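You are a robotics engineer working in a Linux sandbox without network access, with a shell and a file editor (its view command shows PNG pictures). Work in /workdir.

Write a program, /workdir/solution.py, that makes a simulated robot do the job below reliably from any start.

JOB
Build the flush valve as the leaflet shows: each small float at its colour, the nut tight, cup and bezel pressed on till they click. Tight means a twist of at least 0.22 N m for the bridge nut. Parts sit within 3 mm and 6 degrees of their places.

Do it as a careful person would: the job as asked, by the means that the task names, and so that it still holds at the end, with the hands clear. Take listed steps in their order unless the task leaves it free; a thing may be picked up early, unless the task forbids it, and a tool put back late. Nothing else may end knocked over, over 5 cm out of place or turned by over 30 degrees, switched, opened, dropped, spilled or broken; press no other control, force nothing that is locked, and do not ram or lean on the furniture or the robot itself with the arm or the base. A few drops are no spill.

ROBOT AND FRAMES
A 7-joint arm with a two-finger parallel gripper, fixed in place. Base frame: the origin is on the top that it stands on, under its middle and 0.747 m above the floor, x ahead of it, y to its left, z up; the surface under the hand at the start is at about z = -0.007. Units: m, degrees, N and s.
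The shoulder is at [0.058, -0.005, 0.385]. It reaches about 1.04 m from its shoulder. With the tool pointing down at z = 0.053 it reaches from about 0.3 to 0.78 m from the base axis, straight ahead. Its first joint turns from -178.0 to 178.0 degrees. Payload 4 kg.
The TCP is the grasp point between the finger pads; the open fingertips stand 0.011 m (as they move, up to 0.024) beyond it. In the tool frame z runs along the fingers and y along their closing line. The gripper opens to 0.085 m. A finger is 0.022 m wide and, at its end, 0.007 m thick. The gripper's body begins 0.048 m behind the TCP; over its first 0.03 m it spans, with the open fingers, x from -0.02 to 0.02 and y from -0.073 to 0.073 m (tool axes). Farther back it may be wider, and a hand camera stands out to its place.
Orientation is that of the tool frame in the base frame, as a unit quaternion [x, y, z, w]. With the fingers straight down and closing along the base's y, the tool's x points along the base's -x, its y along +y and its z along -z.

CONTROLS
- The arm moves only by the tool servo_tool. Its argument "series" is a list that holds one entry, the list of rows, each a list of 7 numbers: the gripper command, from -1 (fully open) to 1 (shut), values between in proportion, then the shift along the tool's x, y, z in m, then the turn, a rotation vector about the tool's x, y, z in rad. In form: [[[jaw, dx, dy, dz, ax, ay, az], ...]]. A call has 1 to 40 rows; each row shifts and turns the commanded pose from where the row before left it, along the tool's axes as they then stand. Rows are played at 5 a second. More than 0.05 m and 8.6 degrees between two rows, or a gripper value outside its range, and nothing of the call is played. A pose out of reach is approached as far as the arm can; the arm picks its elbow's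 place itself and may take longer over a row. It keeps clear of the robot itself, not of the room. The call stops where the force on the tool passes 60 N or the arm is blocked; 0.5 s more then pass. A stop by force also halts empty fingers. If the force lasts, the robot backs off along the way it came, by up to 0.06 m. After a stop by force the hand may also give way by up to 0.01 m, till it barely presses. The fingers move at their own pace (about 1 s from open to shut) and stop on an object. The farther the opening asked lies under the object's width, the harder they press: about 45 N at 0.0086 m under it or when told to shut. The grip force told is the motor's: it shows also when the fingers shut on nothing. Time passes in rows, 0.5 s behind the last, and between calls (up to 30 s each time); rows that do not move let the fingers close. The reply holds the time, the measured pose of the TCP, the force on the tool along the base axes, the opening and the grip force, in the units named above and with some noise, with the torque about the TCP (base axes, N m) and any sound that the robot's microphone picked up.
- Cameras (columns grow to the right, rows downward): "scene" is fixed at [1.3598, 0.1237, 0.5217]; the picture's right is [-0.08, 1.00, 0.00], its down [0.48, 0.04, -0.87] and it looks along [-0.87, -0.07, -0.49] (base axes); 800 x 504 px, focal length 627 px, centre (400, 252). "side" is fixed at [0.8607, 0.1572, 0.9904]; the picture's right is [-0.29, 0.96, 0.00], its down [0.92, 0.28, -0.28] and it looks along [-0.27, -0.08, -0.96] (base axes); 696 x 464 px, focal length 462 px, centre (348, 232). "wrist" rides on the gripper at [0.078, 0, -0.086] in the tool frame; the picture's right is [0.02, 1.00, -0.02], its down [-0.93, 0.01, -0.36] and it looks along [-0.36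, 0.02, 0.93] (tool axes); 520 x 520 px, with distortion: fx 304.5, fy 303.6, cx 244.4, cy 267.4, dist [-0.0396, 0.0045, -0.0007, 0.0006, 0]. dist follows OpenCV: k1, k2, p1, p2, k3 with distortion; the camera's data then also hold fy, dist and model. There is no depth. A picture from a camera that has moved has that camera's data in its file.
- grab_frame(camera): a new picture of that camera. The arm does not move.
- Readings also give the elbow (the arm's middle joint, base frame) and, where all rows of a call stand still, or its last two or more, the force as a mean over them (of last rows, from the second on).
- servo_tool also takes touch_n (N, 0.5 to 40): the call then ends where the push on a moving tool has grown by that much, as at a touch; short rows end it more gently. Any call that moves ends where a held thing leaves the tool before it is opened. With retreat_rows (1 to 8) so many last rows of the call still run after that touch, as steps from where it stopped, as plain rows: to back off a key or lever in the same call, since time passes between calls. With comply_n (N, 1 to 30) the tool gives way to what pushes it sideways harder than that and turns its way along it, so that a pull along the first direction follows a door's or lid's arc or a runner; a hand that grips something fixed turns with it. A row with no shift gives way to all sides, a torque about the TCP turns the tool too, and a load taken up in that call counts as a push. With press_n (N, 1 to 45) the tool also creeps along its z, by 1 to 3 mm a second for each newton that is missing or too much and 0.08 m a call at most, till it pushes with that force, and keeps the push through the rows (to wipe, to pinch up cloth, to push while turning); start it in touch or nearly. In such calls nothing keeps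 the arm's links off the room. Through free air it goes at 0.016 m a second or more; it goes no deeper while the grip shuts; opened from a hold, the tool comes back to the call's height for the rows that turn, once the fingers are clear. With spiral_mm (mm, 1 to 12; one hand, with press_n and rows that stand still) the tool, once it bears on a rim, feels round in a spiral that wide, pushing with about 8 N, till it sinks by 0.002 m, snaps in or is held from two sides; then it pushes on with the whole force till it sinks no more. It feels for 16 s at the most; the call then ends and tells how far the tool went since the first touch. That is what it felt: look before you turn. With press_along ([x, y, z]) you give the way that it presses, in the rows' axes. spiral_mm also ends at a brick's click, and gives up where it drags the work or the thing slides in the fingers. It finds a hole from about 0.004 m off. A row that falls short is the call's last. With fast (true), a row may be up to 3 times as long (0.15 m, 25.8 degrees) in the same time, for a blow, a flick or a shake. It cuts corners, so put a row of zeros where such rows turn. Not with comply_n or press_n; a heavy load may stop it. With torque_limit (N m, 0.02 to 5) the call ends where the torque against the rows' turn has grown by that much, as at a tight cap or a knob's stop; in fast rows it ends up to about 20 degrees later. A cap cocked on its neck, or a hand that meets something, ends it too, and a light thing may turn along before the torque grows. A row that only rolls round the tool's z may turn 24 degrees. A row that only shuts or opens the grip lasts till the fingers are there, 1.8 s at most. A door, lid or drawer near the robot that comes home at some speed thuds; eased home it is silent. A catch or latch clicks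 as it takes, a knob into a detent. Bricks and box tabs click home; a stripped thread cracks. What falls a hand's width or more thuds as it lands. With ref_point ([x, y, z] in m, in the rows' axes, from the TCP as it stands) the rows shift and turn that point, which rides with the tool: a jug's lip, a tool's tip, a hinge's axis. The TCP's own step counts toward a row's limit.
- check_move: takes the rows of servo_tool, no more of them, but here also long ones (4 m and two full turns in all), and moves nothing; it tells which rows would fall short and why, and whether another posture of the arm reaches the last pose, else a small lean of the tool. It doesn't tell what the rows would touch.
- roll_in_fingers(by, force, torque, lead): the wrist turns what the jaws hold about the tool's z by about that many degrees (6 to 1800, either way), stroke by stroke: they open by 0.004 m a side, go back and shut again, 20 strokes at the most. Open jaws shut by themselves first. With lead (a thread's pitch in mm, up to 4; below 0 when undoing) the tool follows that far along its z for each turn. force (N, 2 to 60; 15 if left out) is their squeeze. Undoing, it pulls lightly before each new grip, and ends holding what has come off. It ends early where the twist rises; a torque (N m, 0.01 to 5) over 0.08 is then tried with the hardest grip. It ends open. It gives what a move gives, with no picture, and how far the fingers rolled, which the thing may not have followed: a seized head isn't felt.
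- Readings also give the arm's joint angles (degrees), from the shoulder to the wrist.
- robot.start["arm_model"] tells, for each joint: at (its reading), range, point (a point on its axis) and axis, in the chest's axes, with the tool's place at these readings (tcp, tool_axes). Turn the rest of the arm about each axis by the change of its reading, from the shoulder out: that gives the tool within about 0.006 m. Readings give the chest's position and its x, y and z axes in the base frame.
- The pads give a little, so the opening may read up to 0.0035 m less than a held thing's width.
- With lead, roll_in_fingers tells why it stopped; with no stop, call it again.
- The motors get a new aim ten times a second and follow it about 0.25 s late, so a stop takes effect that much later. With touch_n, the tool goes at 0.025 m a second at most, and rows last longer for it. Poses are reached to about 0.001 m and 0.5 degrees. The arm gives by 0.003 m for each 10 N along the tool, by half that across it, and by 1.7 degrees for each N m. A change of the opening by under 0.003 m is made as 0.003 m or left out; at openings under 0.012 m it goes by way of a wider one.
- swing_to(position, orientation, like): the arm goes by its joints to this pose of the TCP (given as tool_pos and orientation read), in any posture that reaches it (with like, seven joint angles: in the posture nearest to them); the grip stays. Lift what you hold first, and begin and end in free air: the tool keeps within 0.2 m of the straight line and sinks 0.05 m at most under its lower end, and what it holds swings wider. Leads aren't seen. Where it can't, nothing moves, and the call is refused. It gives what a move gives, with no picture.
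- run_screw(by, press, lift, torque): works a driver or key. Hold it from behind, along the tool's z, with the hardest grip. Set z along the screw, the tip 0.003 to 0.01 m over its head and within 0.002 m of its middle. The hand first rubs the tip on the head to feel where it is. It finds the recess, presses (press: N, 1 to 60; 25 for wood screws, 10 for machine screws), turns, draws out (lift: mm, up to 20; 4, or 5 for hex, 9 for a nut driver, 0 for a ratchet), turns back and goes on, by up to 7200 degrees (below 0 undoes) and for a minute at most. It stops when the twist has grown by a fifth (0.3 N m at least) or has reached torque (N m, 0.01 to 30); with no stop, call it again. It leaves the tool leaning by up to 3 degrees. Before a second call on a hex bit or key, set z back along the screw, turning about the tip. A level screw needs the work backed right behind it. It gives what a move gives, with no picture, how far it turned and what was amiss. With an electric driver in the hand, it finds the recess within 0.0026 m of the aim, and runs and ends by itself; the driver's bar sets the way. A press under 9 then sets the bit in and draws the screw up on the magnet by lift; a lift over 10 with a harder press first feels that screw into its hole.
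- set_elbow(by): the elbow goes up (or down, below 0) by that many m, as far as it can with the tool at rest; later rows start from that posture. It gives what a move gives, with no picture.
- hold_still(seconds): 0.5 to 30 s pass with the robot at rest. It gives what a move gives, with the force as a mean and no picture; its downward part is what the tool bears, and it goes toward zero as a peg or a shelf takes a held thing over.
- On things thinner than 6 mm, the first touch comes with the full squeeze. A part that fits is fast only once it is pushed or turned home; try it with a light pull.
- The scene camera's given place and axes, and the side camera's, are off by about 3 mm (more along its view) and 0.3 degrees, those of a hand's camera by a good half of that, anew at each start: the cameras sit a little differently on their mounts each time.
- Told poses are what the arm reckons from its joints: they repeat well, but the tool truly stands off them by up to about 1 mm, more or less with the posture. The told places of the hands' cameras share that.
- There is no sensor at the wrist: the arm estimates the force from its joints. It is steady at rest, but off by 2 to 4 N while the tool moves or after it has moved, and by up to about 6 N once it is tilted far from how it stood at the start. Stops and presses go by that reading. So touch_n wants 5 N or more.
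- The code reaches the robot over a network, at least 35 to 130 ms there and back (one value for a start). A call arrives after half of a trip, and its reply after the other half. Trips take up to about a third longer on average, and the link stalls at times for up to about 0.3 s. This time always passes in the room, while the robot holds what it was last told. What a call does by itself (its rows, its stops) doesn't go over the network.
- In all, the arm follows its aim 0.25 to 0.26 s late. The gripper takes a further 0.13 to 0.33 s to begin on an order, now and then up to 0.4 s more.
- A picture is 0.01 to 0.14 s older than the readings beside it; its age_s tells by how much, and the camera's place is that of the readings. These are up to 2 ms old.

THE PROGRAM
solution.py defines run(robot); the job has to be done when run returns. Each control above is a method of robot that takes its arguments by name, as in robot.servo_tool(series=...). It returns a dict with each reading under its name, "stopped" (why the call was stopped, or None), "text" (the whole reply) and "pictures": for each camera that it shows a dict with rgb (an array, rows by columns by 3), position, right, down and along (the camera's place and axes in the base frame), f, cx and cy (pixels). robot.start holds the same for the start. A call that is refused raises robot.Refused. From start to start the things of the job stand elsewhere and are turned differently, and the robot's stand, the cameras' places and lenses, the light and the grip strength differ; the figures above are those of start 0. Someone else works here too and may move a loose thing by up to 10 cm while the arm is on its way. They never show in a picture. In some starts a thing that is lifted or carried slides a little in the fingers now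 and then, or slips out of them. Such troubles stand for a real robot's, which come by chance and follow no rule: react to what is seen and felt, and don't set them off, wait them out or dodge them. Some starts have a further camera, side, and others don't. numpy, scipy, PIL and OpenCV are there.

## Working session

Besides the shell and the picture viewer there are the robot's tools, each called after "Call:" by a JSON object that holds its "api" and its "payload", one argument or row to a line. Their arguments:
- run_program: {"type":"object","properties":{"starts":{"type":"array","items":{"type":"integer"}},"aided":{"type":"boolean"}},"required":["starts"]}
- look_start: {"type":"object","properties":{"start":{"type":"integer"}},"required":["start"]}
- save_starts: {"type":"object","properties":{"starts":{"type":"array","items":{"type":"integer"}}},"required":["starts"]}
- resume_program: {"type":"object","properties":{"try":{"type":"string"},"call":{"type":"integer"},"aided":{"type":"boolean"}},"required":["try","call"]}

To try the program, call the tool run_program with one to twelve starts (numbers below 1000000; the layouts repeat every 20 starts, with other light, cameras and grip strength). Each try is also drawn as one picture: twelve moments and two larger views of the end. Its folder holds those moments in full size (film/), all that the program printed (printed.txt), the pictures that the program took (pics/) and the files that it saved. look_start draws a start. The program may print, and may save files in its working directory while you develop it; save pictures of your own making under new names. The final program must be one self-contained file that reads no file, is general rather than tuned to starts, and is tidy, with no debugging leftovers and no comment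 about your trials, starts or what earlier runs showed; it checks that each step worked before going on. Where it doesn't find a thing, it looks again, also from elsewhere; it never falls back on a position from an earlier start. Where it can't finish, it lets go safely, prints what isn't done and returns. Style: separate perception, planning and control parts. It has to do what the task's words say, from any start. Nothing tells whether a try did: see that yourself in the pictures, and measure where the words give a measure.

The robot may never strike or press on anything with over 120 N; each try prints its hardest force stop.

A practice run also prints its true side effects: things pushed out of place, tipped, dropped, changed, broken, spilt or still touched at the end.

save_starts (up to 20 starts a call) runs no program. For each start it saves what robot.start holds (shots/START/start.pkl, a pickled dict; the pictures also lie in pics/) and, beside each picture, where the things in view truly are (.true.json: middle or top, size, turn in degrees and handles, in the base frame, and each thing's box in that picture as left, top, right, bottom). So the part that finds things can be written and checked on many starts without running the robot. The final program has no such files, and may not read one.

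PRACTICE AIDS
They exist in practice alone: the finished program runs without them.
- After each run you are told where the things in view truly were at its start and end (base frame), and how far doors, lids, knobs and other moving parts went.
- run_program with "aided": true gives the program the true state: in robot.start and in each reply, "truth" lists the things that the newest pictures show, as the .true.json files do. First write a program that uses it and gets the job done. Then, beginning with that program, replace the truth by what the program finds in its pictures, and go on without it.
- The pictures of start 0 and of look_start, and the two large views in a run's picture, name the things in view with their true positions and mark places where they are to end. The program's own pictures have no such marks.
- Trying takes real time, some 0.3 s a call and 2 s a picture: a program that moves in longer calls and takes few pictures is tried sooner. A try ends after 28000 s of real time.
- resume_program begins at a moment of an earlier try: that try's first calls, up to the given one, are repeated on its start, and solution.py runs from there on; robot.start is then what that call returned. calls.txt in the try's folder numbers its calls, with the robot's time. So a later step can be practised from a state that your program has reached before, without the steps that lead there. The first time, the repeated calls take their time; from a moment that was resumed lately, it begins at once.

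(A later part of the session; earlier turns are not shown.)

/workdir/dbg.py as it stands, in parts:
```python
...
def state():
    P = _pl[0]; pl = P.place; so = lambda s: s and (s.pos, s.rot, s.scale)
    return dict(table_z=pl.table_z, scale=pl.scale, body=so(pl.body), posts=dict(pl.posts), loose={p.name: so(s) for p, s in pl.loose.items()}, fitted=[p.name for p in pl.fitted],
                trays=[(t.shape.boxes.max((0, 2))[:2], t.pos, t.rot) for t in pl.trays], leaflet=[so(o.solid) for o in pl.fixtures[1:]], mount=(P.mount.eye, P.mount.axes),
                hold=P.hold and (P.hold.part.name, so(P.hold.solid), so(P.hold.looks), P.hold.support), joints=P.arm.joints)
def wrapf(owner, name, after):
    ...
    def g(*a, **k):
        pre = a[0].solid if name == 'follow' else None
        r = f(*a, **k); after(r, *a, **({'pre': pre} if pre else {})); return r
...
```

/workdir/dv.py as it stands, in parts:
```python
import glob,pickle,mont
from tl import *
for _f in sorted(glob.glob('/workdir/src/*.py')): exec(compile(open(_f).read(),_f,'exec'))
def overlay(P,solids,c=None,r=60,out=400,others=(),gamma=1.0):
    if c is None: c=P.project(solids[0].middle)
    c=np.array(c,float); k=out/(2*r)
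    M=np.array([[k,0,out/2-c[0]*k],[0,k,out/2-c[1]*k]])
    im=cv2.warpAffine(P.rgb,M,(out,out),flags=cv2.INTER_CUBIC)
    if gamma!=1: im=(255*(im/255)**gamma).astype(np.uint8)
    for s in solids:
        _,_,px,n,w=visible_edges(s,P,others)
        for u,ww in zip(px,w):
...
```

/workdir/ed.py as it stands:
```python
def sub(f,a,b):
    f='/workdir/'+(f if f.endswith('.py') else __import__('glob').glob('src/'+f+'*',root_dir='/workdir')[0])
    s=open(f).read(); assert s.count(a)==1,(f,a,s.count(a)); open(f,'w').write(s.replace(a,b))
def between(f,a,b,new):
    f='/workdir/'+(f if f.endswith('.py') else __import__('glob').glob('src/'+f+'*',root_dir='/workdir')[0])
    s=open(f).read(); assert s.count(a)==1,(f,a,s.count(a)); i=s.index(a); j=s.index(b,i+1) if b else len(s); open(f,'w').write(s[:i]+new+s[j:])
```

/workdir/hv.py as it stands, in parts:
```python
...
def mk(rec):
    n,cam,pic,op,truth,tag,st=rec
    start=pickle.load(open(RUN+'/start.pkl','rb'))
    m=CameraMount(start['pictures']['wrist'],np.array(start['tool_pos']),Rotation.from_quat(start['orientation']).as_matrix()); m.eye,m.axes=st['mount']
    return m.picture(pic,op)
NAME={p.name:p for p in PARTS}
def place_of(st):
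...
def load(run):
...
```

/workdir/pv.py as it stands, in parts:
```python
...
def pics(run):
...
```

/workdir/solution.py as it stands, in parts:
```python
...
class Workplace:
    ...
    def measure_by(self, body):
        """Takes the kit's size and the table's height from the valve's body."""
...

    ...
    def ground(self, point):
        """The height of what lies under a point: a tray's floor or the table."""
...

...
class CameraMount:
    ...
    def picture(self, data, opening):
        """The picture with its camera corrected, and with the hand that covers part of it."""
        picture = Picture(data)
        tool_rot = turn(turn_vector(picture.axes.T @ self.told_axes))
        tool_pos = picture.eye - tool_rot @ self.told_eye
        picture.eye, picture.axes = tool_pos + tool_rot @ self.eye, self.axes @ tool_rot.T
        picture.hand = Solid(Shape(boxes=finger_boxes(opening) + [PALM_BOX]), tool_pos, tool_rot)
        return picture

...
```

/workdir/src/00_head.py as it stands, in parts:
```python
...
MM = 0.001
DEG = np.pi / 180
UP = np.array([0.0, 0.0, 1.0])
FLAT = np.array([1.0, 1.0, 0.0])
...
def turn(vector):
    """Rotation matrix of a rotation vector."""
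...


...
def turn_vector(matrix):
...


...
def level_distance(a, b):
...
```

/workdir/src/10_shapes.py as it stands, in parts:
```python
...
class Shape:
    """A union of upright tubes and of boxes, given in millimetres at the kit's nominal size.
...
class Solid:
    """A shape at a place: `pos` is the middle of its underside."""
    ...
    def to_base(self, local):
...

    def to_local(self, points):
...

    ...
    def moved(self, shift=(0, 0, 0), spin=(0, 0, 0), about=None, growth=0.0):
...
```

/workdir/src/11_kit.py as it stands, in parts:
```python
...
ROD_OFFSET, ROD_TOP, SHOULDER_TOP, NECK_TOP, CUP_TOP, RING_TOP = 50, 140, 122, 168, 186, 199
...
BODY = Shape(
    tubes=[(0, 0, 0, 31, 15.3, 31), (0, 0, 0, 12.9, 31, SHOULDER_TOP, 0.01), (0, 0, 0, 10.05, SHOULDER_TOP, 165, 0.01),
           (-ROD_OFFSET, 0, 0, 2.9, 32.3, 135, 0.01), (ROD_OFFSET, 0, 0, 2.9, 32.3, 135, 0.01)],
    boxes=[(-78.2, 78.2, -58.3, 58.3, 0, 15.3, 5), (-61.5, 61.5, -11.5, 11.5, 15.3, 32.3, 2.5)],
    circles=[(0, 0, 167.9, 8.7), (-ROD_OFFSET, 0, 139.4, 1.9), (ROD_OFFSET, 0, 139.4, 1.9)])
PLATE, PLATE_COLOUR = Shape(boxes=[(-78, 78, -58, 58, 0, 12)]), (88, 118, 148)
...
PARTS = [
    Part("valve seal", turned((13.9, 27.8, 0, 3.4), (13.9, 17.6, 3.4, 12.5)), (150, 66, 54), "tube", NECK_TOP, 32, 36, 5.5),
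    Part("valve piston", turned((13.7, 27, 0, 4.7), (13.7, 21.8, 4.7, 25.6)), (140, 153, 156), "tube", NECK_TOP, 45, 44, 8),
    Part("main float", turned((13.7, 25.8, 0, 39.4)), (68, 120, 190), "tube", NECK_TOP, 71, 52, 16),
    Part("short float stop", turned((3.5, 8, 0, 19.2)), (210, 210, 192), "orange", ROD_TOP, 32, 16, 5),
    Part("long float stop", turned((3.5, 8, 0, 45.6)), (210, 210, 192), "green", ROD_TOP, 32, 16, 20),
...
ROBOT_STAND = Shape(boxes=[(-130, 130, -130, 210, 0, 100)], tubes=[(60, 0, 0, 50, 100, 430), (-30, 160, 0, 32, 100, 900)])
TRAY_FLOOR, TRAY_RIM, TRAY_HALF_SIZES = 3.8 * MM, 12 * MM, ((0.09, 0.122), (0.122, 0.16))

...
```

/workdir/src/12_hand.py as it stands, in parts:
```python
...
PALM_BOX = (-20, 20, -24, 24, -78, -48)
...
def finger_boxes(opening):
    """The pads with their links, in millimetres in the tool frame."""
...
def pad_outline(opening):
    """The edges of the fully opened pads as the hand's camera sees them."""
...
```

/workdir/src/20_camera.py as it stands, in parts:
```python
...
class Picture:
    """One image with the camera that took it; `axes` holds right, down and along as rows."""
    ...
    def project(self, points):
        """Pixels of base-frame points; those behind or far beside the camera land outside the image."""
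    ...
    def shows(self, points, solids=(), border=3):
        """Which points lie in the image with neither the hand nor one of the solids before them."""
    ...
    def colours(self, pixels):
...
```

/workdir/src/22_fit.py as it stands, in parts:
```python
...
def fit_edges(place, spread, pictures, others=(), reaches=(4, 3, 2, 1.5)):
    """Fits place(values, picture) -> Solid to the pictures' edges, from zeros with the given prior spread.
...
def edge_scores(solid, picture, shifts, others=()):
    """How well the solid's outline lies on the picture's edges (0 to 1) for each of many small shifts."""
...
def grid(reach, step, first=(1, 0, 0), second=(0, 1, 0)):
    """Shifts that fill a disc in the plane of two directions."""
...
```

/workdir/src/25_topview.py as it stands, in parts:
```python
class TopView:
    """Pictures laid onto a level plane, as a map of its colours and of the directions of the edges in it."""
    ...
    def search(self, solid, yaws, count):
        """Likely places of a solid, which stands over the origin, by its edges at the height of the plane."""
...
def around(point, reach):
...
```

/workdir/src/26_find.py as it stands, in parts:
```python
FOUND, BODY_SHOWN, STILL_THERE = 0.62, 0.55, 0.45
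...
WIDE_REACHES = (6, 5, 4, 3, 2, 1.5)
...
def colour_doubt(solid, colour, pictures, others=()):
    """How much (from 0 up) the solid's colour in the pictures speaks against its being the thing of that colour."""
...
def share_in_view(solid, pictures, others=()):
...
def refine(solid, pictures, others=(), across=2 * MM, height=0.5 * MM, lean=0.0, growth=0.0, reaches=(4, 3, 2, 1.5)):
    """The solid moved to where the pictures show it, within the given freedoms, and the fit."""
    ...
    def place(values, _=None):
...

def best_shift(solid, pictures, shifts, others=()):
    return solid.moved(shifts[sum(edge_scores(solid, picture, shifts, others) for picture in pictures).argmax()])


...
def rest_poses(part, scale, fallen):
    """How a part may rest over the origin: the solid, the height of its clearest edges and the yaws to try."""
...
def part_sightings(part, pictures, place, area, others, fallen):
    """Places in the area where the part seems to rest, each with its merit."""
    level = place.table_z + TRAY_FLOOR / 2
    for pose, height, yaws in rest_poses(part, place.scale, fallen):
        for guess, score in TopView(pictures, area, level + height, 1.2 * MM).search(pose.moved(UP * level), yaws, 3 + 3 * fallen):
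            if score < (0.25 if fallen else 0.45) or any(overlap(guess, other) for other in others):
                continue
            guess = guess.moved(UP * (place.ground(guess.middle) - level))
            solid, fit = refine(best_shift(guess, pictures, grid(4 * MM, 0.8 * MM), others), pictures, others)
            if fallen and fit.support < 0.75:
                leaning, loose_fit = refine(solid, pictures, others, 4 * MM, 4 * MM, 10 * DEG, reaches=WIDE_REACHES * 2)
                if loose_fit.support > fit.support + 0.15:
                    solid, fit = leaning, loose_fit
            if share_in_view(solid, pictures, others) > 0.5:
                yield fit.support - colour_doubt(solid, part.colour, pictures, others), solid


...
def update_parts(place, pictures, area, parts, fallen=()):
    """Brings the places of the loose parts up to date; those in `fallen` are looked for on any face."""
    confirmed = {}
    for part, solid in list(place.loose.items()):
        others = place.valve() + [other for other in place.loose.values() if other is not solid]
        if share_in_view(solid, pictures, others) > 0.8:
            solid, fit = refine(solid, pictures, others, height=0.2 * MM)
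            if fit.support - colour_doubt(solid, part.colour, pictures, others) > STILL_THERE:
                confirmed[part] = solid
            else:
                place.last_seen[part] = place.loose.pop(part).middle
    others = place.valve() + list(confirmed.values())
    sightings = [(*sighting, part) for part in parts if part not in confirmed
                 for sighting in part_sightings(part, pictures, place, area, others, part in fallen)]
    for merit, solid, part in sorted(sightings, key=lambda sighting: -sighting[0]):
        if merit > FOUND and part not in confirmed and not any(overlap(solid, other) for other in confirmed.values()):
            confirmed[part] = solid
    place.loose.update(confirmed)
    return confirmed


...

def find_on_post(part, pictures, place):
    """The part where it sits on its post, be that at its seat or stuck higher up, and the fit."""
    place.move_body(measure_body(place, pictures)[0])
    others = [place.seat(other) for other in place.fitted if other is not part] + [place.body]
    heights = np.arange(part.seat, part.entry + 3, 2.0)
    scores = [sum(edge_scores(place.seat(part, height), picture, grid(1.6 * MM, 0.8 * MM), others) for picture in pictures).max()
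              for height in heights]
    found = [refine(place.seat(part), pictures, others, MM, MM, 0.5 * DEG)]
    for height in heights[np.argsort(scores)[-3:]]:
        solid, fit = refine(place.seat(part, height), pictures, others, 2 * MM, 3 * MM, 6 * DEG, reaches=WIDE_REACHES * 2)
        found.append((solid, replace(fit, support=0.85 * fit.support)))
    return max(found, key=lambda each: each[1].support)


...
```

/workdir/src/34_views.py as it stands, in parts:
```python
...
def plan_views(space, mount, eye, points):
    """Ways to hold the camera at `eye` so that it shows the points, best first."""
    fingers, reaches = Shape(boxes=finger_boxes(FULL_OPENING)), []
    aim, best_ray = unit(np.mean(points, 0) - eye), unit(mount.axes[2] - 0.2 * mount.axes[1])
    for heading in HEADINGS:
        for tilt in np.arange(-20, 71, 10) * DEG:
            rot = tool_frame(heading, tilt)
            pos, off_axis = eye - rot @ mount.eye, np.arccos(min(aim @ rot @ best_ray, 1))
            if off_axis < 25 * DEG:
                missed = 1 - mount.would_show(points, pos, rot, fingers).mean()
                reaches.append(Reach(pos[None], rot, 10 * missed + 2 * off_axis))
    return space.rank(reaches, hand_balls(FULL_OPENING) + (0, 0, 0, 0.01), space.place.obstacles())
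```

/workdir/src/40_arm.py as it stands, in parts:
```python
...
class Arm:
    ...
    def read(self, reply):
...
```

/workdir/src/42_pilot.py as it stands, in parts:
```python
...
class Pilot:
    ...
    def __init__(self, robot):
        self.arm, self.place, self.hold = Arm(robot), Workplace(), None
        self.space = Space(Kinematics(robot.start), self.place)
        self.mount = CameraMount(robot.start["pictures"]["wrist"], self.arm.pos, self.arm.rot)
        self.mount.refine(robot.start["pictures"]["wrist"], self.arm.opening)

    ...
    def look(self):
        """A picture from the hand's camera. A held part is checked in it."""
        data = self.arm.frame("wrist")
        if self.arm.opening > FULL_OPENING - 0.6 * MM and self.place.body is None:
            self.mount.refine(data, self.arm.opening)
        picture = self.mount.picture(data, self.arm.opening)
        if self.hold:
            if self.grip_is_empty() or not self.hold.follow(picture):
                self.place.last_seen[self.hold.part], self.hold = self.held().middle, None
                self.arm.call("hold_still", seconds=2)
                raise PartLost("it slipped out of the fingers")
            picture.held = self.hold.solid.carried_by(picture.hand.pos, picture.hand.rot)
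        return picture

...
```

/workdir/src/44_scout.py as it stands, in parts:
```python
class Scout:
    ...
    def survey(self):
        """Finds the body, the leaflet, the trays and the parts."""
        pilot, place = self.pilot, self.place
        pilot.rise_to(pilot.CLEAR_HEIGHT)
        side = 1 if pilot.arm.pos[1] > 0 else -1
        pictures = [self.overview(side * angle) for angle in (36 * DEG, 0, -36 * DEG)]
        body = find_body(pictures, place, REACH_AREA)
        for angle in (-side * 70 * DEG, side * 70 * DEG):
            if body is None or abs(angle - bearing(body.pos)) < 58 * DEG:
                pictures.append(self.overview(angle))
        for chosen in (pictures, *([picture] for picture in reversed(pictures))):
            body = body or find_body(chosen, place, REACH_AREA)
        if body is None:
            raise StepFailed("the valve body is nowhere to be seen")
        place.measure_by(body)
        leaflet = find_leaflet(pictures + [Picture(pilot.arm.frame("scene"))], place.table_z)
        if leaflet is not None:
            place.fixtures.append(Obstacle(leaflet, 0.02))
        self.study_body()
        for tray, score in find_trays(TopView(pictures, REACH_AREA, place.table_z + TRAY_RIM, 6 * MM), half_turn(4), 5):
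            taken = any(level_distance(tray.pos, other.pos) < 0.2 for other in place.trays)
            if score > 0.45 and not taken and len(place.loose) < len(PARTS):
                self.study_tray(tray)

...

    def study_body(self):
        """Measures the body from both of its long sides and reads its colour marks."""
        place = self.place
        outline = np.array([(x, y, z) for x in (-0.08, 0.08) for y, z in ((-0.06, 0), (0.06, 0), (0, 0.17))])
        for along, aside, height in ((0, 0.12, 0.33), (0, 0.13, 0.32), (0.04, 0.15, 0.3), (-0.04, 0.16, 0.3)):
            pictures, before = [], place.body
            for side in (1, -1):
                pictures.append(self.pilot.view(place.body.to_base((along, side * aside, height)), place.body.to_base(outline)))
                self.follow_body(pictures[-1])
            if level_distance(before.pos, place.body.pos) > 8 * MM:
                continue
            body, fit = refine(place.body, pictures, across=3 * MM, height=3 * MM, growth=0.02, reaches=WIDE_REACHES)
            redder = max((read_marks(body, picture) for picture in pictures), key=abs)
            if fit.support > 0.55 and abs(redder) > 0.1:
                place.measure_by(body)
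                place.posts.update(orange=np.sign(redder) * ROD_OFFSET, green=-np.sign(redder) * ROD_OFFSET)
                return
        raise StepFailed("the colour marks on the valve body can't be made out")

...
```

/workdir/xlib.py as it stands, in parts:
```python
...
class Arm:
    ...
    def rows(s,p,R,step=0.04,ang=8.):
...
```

View /workdir/v/a.png

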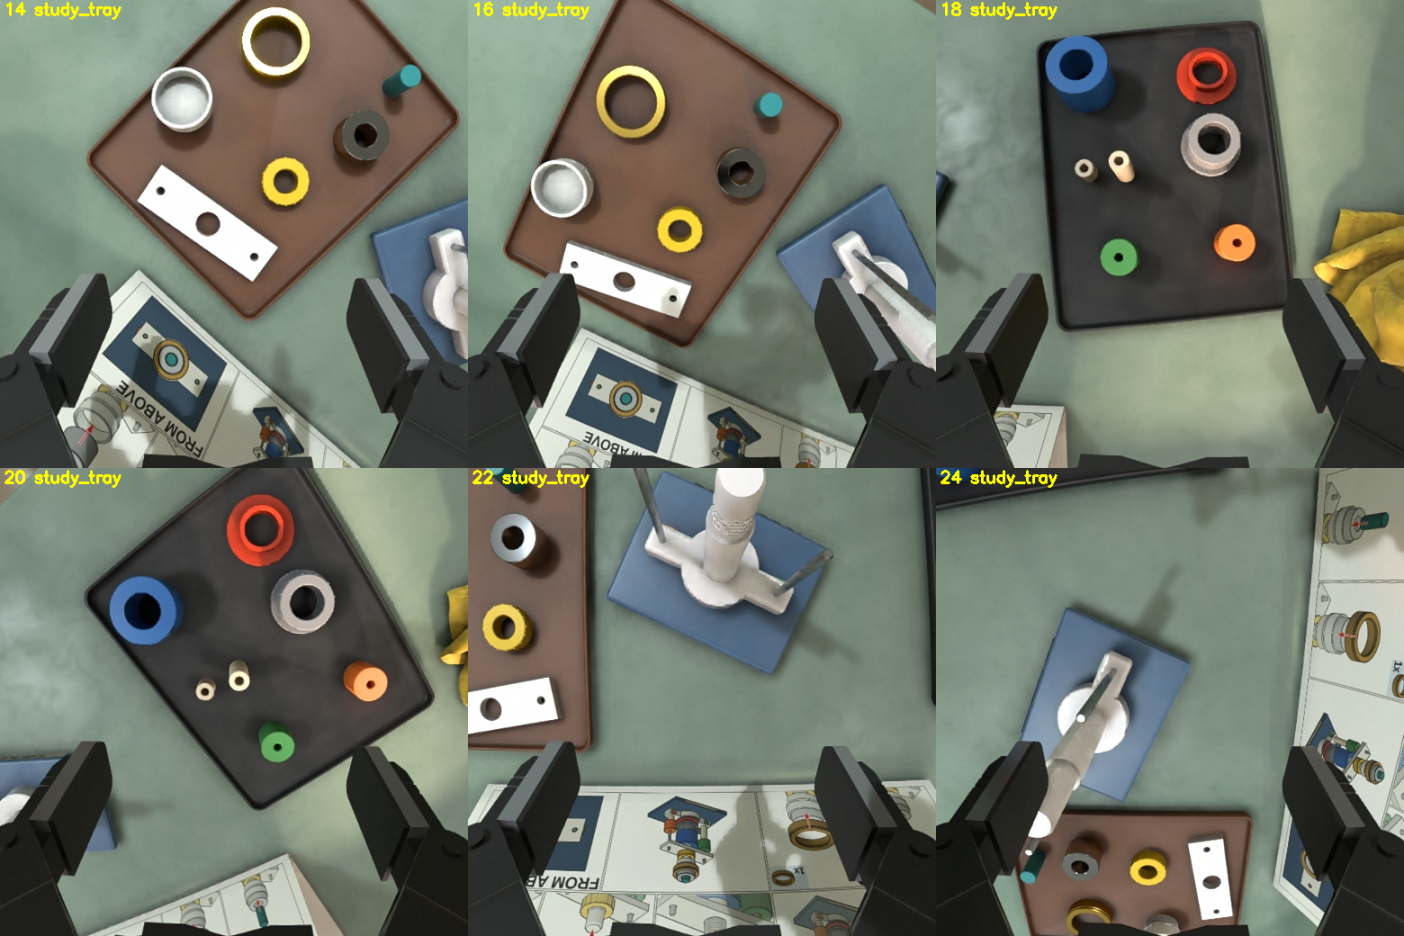

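```bash
cd /workdir && cat src/25_topview.py; cat > g5.py <<'E'
import sys
from hv import *
import hv
# for each study_tray pair: true-place fit support, colour doubt and top view score of each part
for run in sys.argv[1:]:
  R=load(run); ks=[k for k in R if 'study_tray' in R[k][5]]; out={}
  for a,b in zip(ks[::2],ks[1::2]):
    P=[mk(R[a]),mk(R[b])]; pl=place_of(R[min(k for k in R if k>b)][6]); T=R[b][4]
    for part in PARTS:
        t=T.get(part.name)
        if not t: continue
        c=np.array(t['centre']); s=Solid(part.shape,c*FLAT+UP*pl.ground(c),turn(UP*t['yaw']*DEG),pl.scale)
        if min(share_in_view(s,[p]) for p in P)<0.5: continue
        s,f=refine(best_shift(s,P,grid(4*MM,.8*MM)),P)
        core=s.to_base(s.shape.core()); col=np.median(np.vstack([p.colours(p.project(core)) for p in P]),0)
        lv=pl.table_z+TRAY_FLOOR/2; pose,h,y=rest_poses(part,pl.scale,False)[0]
        G=TopView(P,around(c,0.23),lv+h,1.2*MM).search(pose.moved(UP*lv),y,12); r=[(i,round(sc,2)) for i,(g,sc) in enumerate(G) if level_distance(g.pos,c)<4*MM]
        out[part.name]='%.2f-%.2f %s %s'%(f.support,colour_doubt(s,part.colour,P),r[:1],col.round().astype(int).tolist())
  print(run); [print('   ',k,v) for k,v in out.items()]
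E
python3 g5.py 019_start17
```

```text
class TopView:
    """Pictures laid onto a level plane, as a map of its colours and of the directions of the edges in it."""

    def __init__(self, pictures, area, z, cell):
        low, high = area
        self.z, self.cell = z, cell
        self.points = np.stack(np.meshgrid(np.arange(low[0], high[0], cell), np.arange(low[1], high[1], cell), z), -1)[:, :, 0]
        edges = colours = count = 0
        for picture in pictures:
            pixels = picture.project(self.points)
            seen, rgb = (sample(picture.clear, pixels) > 0.9)[..., None], picture.colours(pixels)
            gx, gy = cv2.Sobel(rgb, -1, 1, 0) / 4, cv2.Sobel(rgb, -1, 0, 1) / 4
            # The doubled angle makes an edge count the same whichever side is the brighter.
            doubled = np.stack([(gx * gx - gy * gy).sum(-1), 2 * (gx * gy).sum(-1)], -1)
            power = np.linalg.norm(doubled, axis=-1, keepdims=True)
            grain = 8 * np.median(power[seen]) + 10 if seen.any() else 1
            edges, colours, count = edges + seen * doubled / (power + grain), colours + seen * rgb, count + seen
        self.edges, self.colours = (np.float32(total / np.maximum(count, 1)) for total in (edges, colours))

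    def cell_of(self, point):
        return np.round((point - self.points[0, 0])[1::-1] / self.cell).astype(int)

    def match(self, points, tangents):
        """For each cell, how well an outline put there lies along the edges (up to 1)."""
        cells = np.round(points[:, :2] / self.cell).astype(int)
        reach, (tx, ty) = np.abs(cells).max(0), tangents[:, :2].T
        kernel = np.zeros((2 * reach[1] + 1, 2 * reach[0] + 1, 2), np.float32)
        np.add.at(kernel, tuple((cells + reach).T[::-1]), np.c_[ty * ty - tx * tx, -2 * tx * ty] / (tx @ tx + ty @ ty))
        return sum(cv2.filter2D(self.edges[..., k], -1, kernel[..., k], borderType=cv2.BORDER_CONSTANT) for k in (0, 1))

    def peaks(self, scores, count, apart):
        """The best cells of a stack of score maps: for each its point, its layer and its score."""
        best, layers = np.max(scores, 0), np.argmax(scores, 0)
        found = []
        for _ in range(count):
            row, column = np.unravel_index(best.argmax(), best.shape)
            found.append((self.points[row, column], layers[row, column], float(best[row, column])))
            cv2.circle(best, (int(column), int(row)), int(apart / self.cell), -1.0, -1)
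        return found

    def search(self, solid, yaws, count):
        """Likely places of a solid, which stands over the origin, by its edges at the height of the plane."""
        local, tangents, _ = solid.shape.outline(solid.to_local(100 * UP))
        points, tangents = solid.to_base(local), tangents @ solid.rot.T
        level = np.abs(points[:, 2] - self.z) < (1.5 * MM if abs(solid.axis[2]) > 0.9 else solid.radius)
        scores = [self.match(points[level] @ turn(-UP * yaw), tangents[level] @ turn(-UP * yaw)) for yaw in yaws]
        return [(solid.moved(point * FLAT, UP * yaws[layer], np.zeros(3)), score)
                for point, layer, score in self.peaks(scores, count, solid.radius)]


def around(point, reach):
    return point - reach, point + reach


def segments(ends, step):
    """Points along straight segments, with their tangents."""
    runs = [np.linspace(a, b, int(np.linalg.norm(b - a) / step)) for a, b in ends]
    return np.vstack(runs), np.vstack([np.tile(unit(run[-1] - run[0]), (len(run), 1)) for run in runs])
019_start17
    valve bridge 0.93-0.00 [(0, 0.65)] [255, 255, 255]
    bridge nut 0.96-0.01 [(0, 0.98)] [248, 215, 78]
    button cup 0.78-0.00 [(0, 0.96)] [230, 235, 231]
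    ring button 0.79-0.00 [(0, 0.91)] [119, 125, 121]
    centre button 0.57-0.00 [(0, 0.95)] [68, 165, 167]
    button bezel 0.58-0.02 [(0, 0.98)] [255, 254, 184]
    valve seal 0.89-0.02 [(0, 0.94)] [214, 68, 48]
    valve piston 0.93-0.01 [(0, 0.94)] [189, 177, 169]
    main float 0.96-0.00 [(0, 0.98)] [69, 115, 176]
    short float stop 0.97-0.01 [(0, 0.97)] [220, 206, 182]
    long float stop 0.93-0.01 [(0, 0.94)] [255, 247, 210]
    full flush float 0.98-0.01 [(1, 0.94)] [255, 173, 99]
    half flush float 0.92-0.01 [(0, 0.97)] [101, 172, 98]
```

```bash
cd /workdir && cat > g6.py <<'E'
import sys
from hv import *
import hv
np.set_printoptions(precision=2,suppress=True,linewidth=200)
def adj(body,P,tr,rot=0.15):
    def seen(v,p): return body.moved(v[:3],UP*v[3],growth=v[4]).moved(p.hand.rot@v[8:],p.hand.rot@v[5:8],p.hand.pos)
    f=fit_edges(seen,[2*MM,2*MM,2*MM,DEG,0.01]+[rot*DEG]*3+[tr]*3,P,(),WIDE_REACHES)
    v=f.values; return 'n%d sup %.2f body %s scale %.4f rot %s tr %s'%(len(P),f.support,(body.pos+v[:3])/MM,body.scale+v[4],v[5:8]/DEG,v[8:]/MM)
for run in sys.argv[1:]:
  R=load(run); ks=sorted(R); k1=min(k for k in R if 'tray' in R[k][5]); pl=place_of(R[k1][6]); t=R[k1][4]['flush valve body']; print(run,t['centre'][:2],t['foot_top_z'],'est',pl.body.pos/MM,round(pl.scale,4))
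  sel=lambda f:[p for p in (mk(R[k]) for k in ks if R[k][1]=='wrist' and f(k)) if share_in_view(pl.body,[p])>0.5]
  S=sel(lambda k:'study_body' in R[k][5]); print('  ',adj(pl.body,S,0,0)); print('  ',adj(pl.body,S,0))
  print('  ',adj(pl.body,sel(lambda k:k<k1),0))
  A=sel(lambda k:k<k1 or (R[k][5].startswith(('withdraw','study')) and len(R[k][6]['fitted'])<6))
  print('  ',adj(pl.body,A,0,0)); print('  ',adj(pl.body,A,0)); print('  ',adj(pl.body,A,0.3*MM))
E
python3 g6.py 019_start17 019_start1 016_start6 016_start3
```

```text
019_start17 [0.559, 0.048] [-0.001, 0.162] est [559.48  47.54  -0.17] 0.9694
   n2 sup 0.88 body [559.48  47.54  -0.16] scale 0.9694 rot [0. 0. 0.] tr [0. 0. 0.]
   n2 sup 0.89 body [559.47  47.57   0.55] scale 0.9670 rot [0.01 0.08 0.02] tr [0. 0. 0.]
   n4 sup 0.88 body [559.47  47.55   0.23] scale 0.9681 rot [ 0.01  0.05 -0.01] tr [0. 0. 0.]
   n18 sup 0.74 body [559.4   47.69  -0.58] scale 0.9693 rot [0. 0. 0.] tr [0. 0. 0.]
   n18 sup 0.77 body [559.45  47.65  -0.69] scale 0.9699 rot [ 0.04 -0.05 -0.17] tr [0. 0. 0.]
   n18 sup 0.78 body [559.46  47.66  -0.56] scale 0.9697 rot [-0.04  0.01 -0.15] tr [-0.19 -0.25 -0.  ]
019_start1 [0.519, -0.114] [-0.001, 0.155] est [ 518.21 -113.93    0.36] 0.925
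   n2 sup 0.81 body [ 518.2  -113.93    0.36] scale 0.9249 rot [0. 0. 0.] tr [0. 0. 0.]
   n2 sup 0.88 body [ 518.18 -113.93    0.19] scale 0.9270 rot [ 0.12 -0.    0.02] tr [0. 0. 0.]
   n5 sup 0.87 body [ 518.14 -113.96   -0.4 ] scale 0.9276 rot [ 0.12 -0.06  0.04] tr [0. 0. 0.]
   n15 sup 0.76 body [ 518.39 -113.67   -0.67] scale 0.9278 rot [0. 0. 0.] tr [0. 0. 0.]
   n15 sup 0.83 body [ 518.3  -114.     -1.12] scale 0.9295 rot [ 0.08 -0.11  0.01] tr [0. 0. 0.]
   n15 sup 0.83 body [ 518.32 -114.09   -1.11] scale 0.9296 rot [ 0.08 -0.03  0.03] tr [-0.35  0.01 -0.05]
016_start6 [0.503, -0.335] [-0.01, 0.16] est [ 502.83 -335.38   -8.68] 1.01
   n2 sup 0.83 body [ 502.83 -335.38   -8.68] scale 1.0100 rot [0. 0. 0.] tr [0. 0. 0.]
   n2 sup 0.85 body [ 503.24 -334.97   -9.43] scale 1.0131 rot [-0.14 -0.08  0.1 ] tr [0. 0. 0.]
   n5 sup 0.80 body [ 502.89 -335.32   -9.1 ] scale 1.0126 rot [-0.08 -0.01 -0.08] tr [0. 0. 0.]
   n15 sup 0.78 body [ 503.1  -335.58   -9.85] scale 1.0137 rot [0. 0. 0.] tr [0. 0. 0.]
   n15 sup 0.82 body [ 503.29 -335.37   -9.48] scale 1.0124 rot [-0.08 -0.13 -0.09] tr [0. 0. 0.]
   n15 sup 0.81 body [ 503.38 -335.37   -9.32] scale 1.0128 rot [-0.12 -0.05 -0.09] tr [-0.38 -0.15  0.02]
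016_start3 [0.4, 0.458] [-0.001, 0.17] est [399.17 457.02  -0.92] 1.0191
   n2 sup 0.80 body [399.17 457.02  -0.92] scale 1.0191 rot [0. 0. 0.] tr [0. 0. 0.]
   n2 sup 0.80 body [399.22 457.05   0.09] scale 1.0146 rot [0.11 0.09 0.06] tr [0. 0. 0.]
   n4 sup 0.84 body [399.25 457.05  -0.24] scale 1.0161 rot [ 0.1   0.06 -0.07] tr [0. 0. 0.]
   n14 sup 0.73 body [399.15 456.94  -0.9 ] scale 1.0182 rot [0. 0. 0.] tr [0. 0. 0.]
   n14 sup 0.78 body [399.41 456.87  -0.76] scale 1.0177 rot [ 0.11  0.05 -0.05] tr [0. 0. 0.]
   n14 sup 0.79 body [399.45 456.78  -0.77] scale 1.0186 rot [ 0.08  0.04 -0.06] tr [-0.01 -0.17  0.31]
```

```bash
cd /workdir && python3 - <<'E'
import glob,re,pickle,numpy as np
from pv import pics
seen={}
for d in sorted(glob.glob('runs/01[0-9]_*')):
    try: m=re.search(r'survey scale (\S+) z (\S+)',open(d+'/log.txt').read())
    except: continue
    if not m: continue
    T={}
    with open(d+'/pics.pkl','rb') as f:
        for _ in range(11):
            try: T=pickle.load(f)[4]
            except EOFError: break
    t=T['flush valve body']; s=(t['size'][0]+t['size'][1]+t['size'][2])/0.448
    z=np.mean([t['foot_top_z'][0],t['foot_top_z'][1]-0.168*s,t['centre'][2]-0.084*s])
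    zp=np.mean([v['centre'][2]-v['size'][2]/2 for k,v in T.items() if any(w in k for w in('seal','piston','float','button','bridge')) and 'tray' not in k])
    print(d,'dscale %.4f dz %.1f'%(float(m[1])-s,float(m[2])-z*1000),'tray floor %.1f'%((zp-z)*1000),'est floor err %.1f'%(float(m[2])+3.8-zp*1000))
E
```

```text
runs/013_start1 dscale -0.0068 dz 1.7 tray floor 4.1 est floor err 1.4
runs/013_start16 dscale -0.0019 dz 1.6 tray floor 3.9 est floor err 1.5
runs/014_start2 dscale -0.0004 dz -0.2 tray floor 4.2 est floor err -0.6
runs/014_start3 dscale 0.0021 dz -0.3 tray floor 3.7 est floor err -0.2
runs/014_start4 dscale -0.0101 dz 2.8 tray floor 4.6 est floor err 2.0
runs/014_start5 dscale -0.0031 dz 1.3 tray floor 3.6 est floor err 1.5
runs/016_start3 dscale 0.0011 dz -0.1 tray floor 3.7 est floor err 0.0
runs/016_start6 dscale -0.0034 dz 1.4 tray floor 4.2 est floor err 1.1
runs/016_start7 dscale -0.0067 dz 1.9 tray floor 3.9 est floor err 1.7
runs/016_start8 dscale 0.0006 dz 0.5 tray floor 4.2 est floor err 0.2
runs/019_start1 dscale -0.0058 dz 1.6 tray floor 4.1 est floor err 1.3
runs/019_start17 dscale 0.0002 dz 0.5 tray floor 3.8 est floor err 0.5
runs/019_start7 dscale -0.0067 dz 2.0 tray floor 3.9 est floor err 1.8
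runs/019_start8 dscale 0.0006 dz 0.4 tray floor 4.2 est floor err 0.1
```

```bash
cd /workdir && cat > g7.py <<'E'
import sys
from hv import *
import hv
np.set_printoptions(precision=1,suppress=True,linewidth=200)
def head(d,n=13):
    hv.RUN=d; R={}
    with open(d+'/pics.pkl','rb') as f:
        for _ in range(n):
            try: r=pickle.load(f); R[r[0]]=r
            except EOFError: break
    return R
def adj(body,P,rot):
    def seen(v,p): return body.moved(v[:3],UP*v[3],growth=v[4]).moved((0,0,0),p.hand.rot@v[5:8],p.hand.pos)
    v=fit_edges(seen,[2*MM,2*MM,2*MM,DEG,0.01]+[rot*DEG]*3,P,(),WIDE_REACHES).values
    return body.pos[2]+v[2],body.scale+v[4]
if __name__=='__main__':
 A=[];B=[]
 for d in sys.argv[1:]:
  R=head(d); ks=sorted(R); kt=[k for k in R if 'tray' in R[k][5]][:4]; pl=place_of(R[ks[-1]][6]); T=R[kt[-1]][4]; body=place_of(R[kt[0]][6]).body
  t=T['flush valve body']; s=sum(t['size'])/0.448
  z=np.mean([v['centre'][2]-v['size'][2]/2 for k,v in T.items() if k in NAME])-4*MM
  sel=lambda f:[p for p in (mk(R[k]) for k in ks if R[k][1]=='wrist' and f(k)) if share_in_view(body,[p])>0.5]
  S=sel(lambda k:'study_body' in R[k][5])[-2:]; O=sel(lambda k:k<kt[0])
  r=np.array([adj(body,S,0),adj(body,S,0.15),adj(body,O,0),adj(body,O,0.15)])
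  zs=[]
  for a,b in (kt[:2],kt[2:]):
    P=[mk(R[a]),mk(R[b])]
    zs.append(np.median([refine(so,P,height=3*MM)[0].pos[2]-4*MM for so in pl.loose.values() if min(share_in_view(so,[p]) for p in P)>0.8]))
  A.append((np.r_[r[:,0],zs]-z)/MM); B.append((r[:,1]-s)*1000); print(d,A[-1],B[-1])
 print(np.mean(A,0),np.std(A,0),np.mean(B,0),np.std(B,0))
E
python3 g7.py runs/013_start16 runs/014_start[245] runs/016_start[36] runs/019_start*
```

```text
runs/013_start16 [ 1.7  1.5  1.4  0.3  1.5 -0.1] [-2.1 -3.  -3.1 -0.3]
runs/014_start2 [-0.5  1.5 -0.2  0.3 -0.3 -0.8] [-0.6 -6.1 -2.  -3.5]
runs/014_start4 [2.2 2.  2.  0.9 1.4 1. ] [-10.   -9.6  -9.6  -6. ]
runs/014_start5 [ 1.7  1.8  1.6  0.9 -0.2  2. ] [-2.9 -3.4 -2.9 -0.5]
runs/016_start3 [ 0.2  1.2  0.5  0.9 -0.4 -0.8] [ 1.2 -3.3 -0.6 -1.8]
runs/016_start6 [1.3 0.5 1.2 0.9 1.3 0.4] [-3.4 -0.3 -2.  -0.8]
runs/019_start1 [ 1.4  1.3  0.9  0.7  1.7 -0.6] [-5.9 -3.8 -4.8 -3.2]
runs/019_start17 [ 0.8  1.5  0.8  1.2 -2.3  0.2] [ 0.7 -1.8  0.4 -0.7]
runs/019_start7 [ 2.   1.5  1.8  0.8  1.4 -0. ] [-6.6 -4.5 -5.5 -1.9]
runs/019_start8 [ 0.3  2.1 -0.2  1.   0.6  0.2] [ 0.5 -6.2  0.8 -3. ]
[1.1 1.5 1.  0.8 0.5 0.2] [0.8 0.4 0.7 0.3 1.2 0.8] [-2.9 -4.2 -2.9 -2.2] [3.5 2.5 2.9 1.7]
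```

```bash
cd /workdir && cat > src/24_mount.py <<'E'


def mean_pose(poses):
    spots, rots = zip(*poses)
    return np.mean(spots, 0), Rotation.from_matrix(np.array(rots)).mean().as_matrix()


class CameraMount:
    """Where the hand's camera truly sits on the tool: `eye`, and `axes` as rows.

    `told` and `seen` gather its place as the robot tells it, and as its view of the open finger pads gives it.
    """

    def __init__(self, data, arm):
        self.blank, self.told, self.seen = Picture(data), [], []
        self.tool_pose(self.blank, arm)
        self.eye, self.axes = self.told[0]

    def tool_pose(self, picture, arm):
        """Where the tool was for a picture, by the arm's reading and the camera's together."""
        self.told.append((arm.rot.T @ (picture.eye - arm.pos), picture.axes @ arm.rot))
        eye, axes = mean_pose(self.told)
        rot = picture.axes.T @ axes
        return mean_pose([(arm.pos, arm.rot), (picture.eye - rot @ eye, rot)])

    def measure_by_pads(self, data, opening):
        """Takes in a picture with the fingers fully open."""
        picture = Picture(data)
        picture.eye, picture.axes = mean_pose(self.told)
        pads = Solid(pad_outline(opening), np.zeros(3))
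        sideways = grid(4 * MM, 0.4 * MM, *picture.axes[:2])
        shifts = np.vstack([sideways + picture.axes[2] * depth for depth in np.arange(-8.4, 8.5, 0.7) * MM])
        pads = pads.moved(shifts[edge_scores(pads, picture, shifts).argmax()])
        fit = fit_edges(lambda values, _: pads.moved(values[:3], values[3:]), [3 * MM] * 3 + [0.2 * DEG] * 3,
                        [picture], reaches=(2, 1.5, 1.5))
        if fit.support > 0.75:
            pads = pads.moved(fit.values[:3], fit.values[3:])
            self.seen.append((pads.to_local(picture.eye), picture.axes @ pads.rot))
            self.eye, self.axes = mean_pose(self.seen)

    def turn_view(self, spin):
        """Allows for all things showing turned about the TCP by a small rotation vector (tool frame)."""
        self.eye, self.axes = self.eye @ turn(spin), self.axes @ turn(spin)

    def picture(self, data, arm):
        """The picture with its camera corrected, and with the hand that covers part of it."""
        picture = Picture(data)
        return self.carry(picture, Solid(Shape(boxes=finger_boxes(arm.opening) + [PALM_BOX]), *self.tool_pose(picture, arm)))

    def carry(self, picture, hand):
        picture.eye, picture.axes, picture.hand = hand.to_base(self.eye), self.axes @ hand.rot.T, hand
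        return picture

    def would_show(self, points, hand):
        """Which points a picture from that place of the hand would show clear of the fingers and of its border."""
        return self.carry(copy.copy(self.blank), hand).shows(points, border=15)
E
python3 - <<'E'
from ed import *
sub('34','mount.would_show(points, pos, rot, fingers)','mount.would_show(points, Solid(fingers, pos, rot))')
sub('42','''CameraMount(robot.start["pictures"]["wrist"], self.arm.pos, self.arm.rot)
        self.mount.refine(robot''','''CameraMount(robot.start["pictures"]["wrist"], self.arm)
        self.mount.measure_by_pads(robot''')
sub('42','''            self.mount.refine(data, self.arm.opening)
        picture = self.mount.picture(data, self.arm.opening)''','''            self.mount.measure_by_pads(data, self.arm.opening)
        picture = self.mount.picture(data, self.arm)''')
sub('11','''    tubes=[(0, 0, 0, 31, 15.3, 31), (0, 0, 0, 12.9, 31, SHOULDER_TOP, 0.01), (0, 0, 0, 10.05, SHOULDER_TOP, 165, 0.01),
           (-ROD_OFFSET, 0, 0, 2.9, 32.3, 135, 0.01), (ROD_OFFSET, 0, 0, 2.9, 32.3, 135, 0.01)],
    boxes=[(-78.2, 78.2, -58.3, 58.3, 0, 15.3, 5), (-61.5, 61.5, -11.5, 11.5, 15.3, 32.3, 2.5)],
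    circles=[(0, 0, 167.9, 8.7), (-ROD_OFFSET, 0, 139.4, 1.9), (ROD_OFFSET, 0, 139.4, 1.9)])''','''    tubes=[(0, 0, 0, 30.9, 16, 31.7), (0, 0, 0, 12.9, 31.7, SHOULDER_TOP, 0.01), (0, 0, 0, 10, SHOULDER_TOP, 165, 0.01),
           (-ROD_OFFSET, 0, 0, 2.9, 33, 135, 0.01), (ROD_OFFSET, 0, 0, 2.9, 33, 135, 0.01)],
    boxes=[(-78, 78, -58.2, 58.2, 0.8, 16, 5), (-61.4, 61.4, -11.5, 11.5, 16, 33, 2.5)],
    circles=[(0, 0, NECK_TOP, 8.7), (-ROD_OFFSET, 0, 139.8, 1.9), (ROD_OFFSET, 0, 139.8, 1.9)])''')
sub('11','TRAY_HALF_SIZES = 3.8 * MM','TRAY_HALF_SIZES = 4 * MM')
sub('26','''def find_on_post(part''','''def gauge_body(body, pictures):
    """The body with its size and height, and the turn about the TCP (tool frame) with which the camera shows it."""
    def placed(values):
        return body.moved(values[:3], UP * values[3], growth=values[4])

    def seen(values, picture):
        return placed(values).moved(spin=picture.hand.rot @ values[5:], about=picture.hand.pos)

    pictures = [picture for picture in pictures if share_in_view(body, [picture]) > 0.5
                and refine(body, [picture], across=0.5 * MM)[1].support > BODY_SHOWN]
    fit = fit_edges(seen, [2 * MM] * 3 + [DEG, 0.01] + [0.15 * DEG] * 3, pictures, reaches=WIDE_REACHES)
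    return placed(fit.values), fit.values[5:]


def find_on_post(part''')
sub('44','''        self.study_body()
''','''        self.study_body(pictures)
''')
sub('44','def study_body(self):','def study_body(self, overviews):')
sub('44','''            if fit.support > 0.55 and abs(redder) > 0.1:
                place.measure_by(body)''','''            if fit.support > BODY_SHOWN and abs(redder) > 0.1:
                body, spin = gauge_body(body, overviews + pictures)
                self.pilot.mount.turn_view(spin)
                place.measure_by(body)''')
# likeness
sub('26','''def best_shift(solid''','''def likeness(part, solid, pictures, others=()):
    """How well (up to 1) the pictures show the part at the solid's place; each of them may be a little off."""
    fits = [refine(solid, [picture], others, 0.5 * MM, 0.0, reaches=(2, 1.5))[1] for picture in pictures]
    support = sum(fit.support * fit.shown for fit in fits) / max(sum(fit.shown for fit in fits), 1)
    return support - colour_doubt(solid, part.colour, pictures, others)


def best_shift(solid''')
sub('26','yield fit.support - colour_doubt(solid, part.colour, pictures, others), solid','yield likeness(part, solid, pictures, others), solid')
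sub('26','''            solid, fit = refine(solid, pictures, others, height=0.2 * MM)
            if fit.support - colour_doubt(solid, part.colour, pictures, others) > STILL_THERE:''','''            solid, _ = refine(solid, pictures, others, height=0.2 * MM)
            if likeness(part, solid, pictures, others) > STILL_THERE:''')
sub('dbg.py',"joints=P.arm.joints)","joints=P.arm.joints, arm=(P.arm.pos, P.arm.rot), told=mean_pose(P.mount.told))")
sub('hv.py','''    m=CameraMount(start['pictures']['wrist'],np.array(start['tool_pos']),Rotation.from_quat(start['orientation']).as_matrix()); m.eye,m.axes=st['mount']
    return m.picture(pic,op)''','''    m=CameraMount(start['pictures']['wrist'],SimpleNamespace(pos=np.array(start['tool_pos']),rot=Rotation.from_quat(start['orientation']).as_matrix())); m.eye,m.axes=st['mount']
    if 'arm' in st: pos,rot=st['arm']; m.told=[st['told']]*10
    else: p=Picture(pic); rot=turn(turn_vector(p.axes.T@m.told[0][1])); pos=p.eye-rot@m.told[0][0]
    return m.picture(pic,SimpleNamespace(pos=pos,rot=rot,opening=op))''')
E
python3 g7.py runs/013_start16 runs/014_start[245] runs/016_start[36] runs/019_start*
```

```text
runs/013_start16 [ 1.1  1.7  0.8 -0.1  1.5 -0.1] [-0.4 -4.  -1.3  0.7]
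runs/014_start2 [-1.2  1.6 -0.9 -0.4 -0.3 -0.8] [ 0.1 -7.  -1.2 -2.3]
runs/014_start4 [1.7 2.2 1.5 0.4 1.5 1. ] [ -8.4 -10.3  -8.1  -4.5]
runs/014_start5 [ 1.2  1.9  1.1  0.3 -0.2  2. ] [-1.5 -4.1 -1.   0.8]
runs/016_start3 [-0.4  1.3 -0.1  0.3 -0.4 -0.8] [ 3.9 -4.1  1.4 -0.1]
runs/016_start6 [0.7 0.1 0.7 0.3 1.3 0.4] [-1.7  1.  -0.5  1.2]
runs/019_start1 [ 0.9  1.4  0.3  0.2  1.7 -0.6] [-3.2 -4.5 -2.6 -1.8]
runs/019_start17 [ 0.2  1.6  0.2  0.7 -2.3  0.2] [ 2.3 -2.4  2.   0.8]
runs/019_start7 [ 1.4  1.6  1.3  0.3  1.4 -0. ] [-3.7 -5.2 -3.3  0. ]
runs/019_start8 [-0.4  2.2 -0.9  0.2  0.6  0.2] [ 2.2 -6.6  2.5 -1.7]
[0.5 1.6 0.4 0.2 0.5 0.2] [0.9 0.6 0.8 0.3 1.2 0.8] [-1.  -4.7 -1.2 -0.7] [3.4 2.8 2.9 1.7]
```

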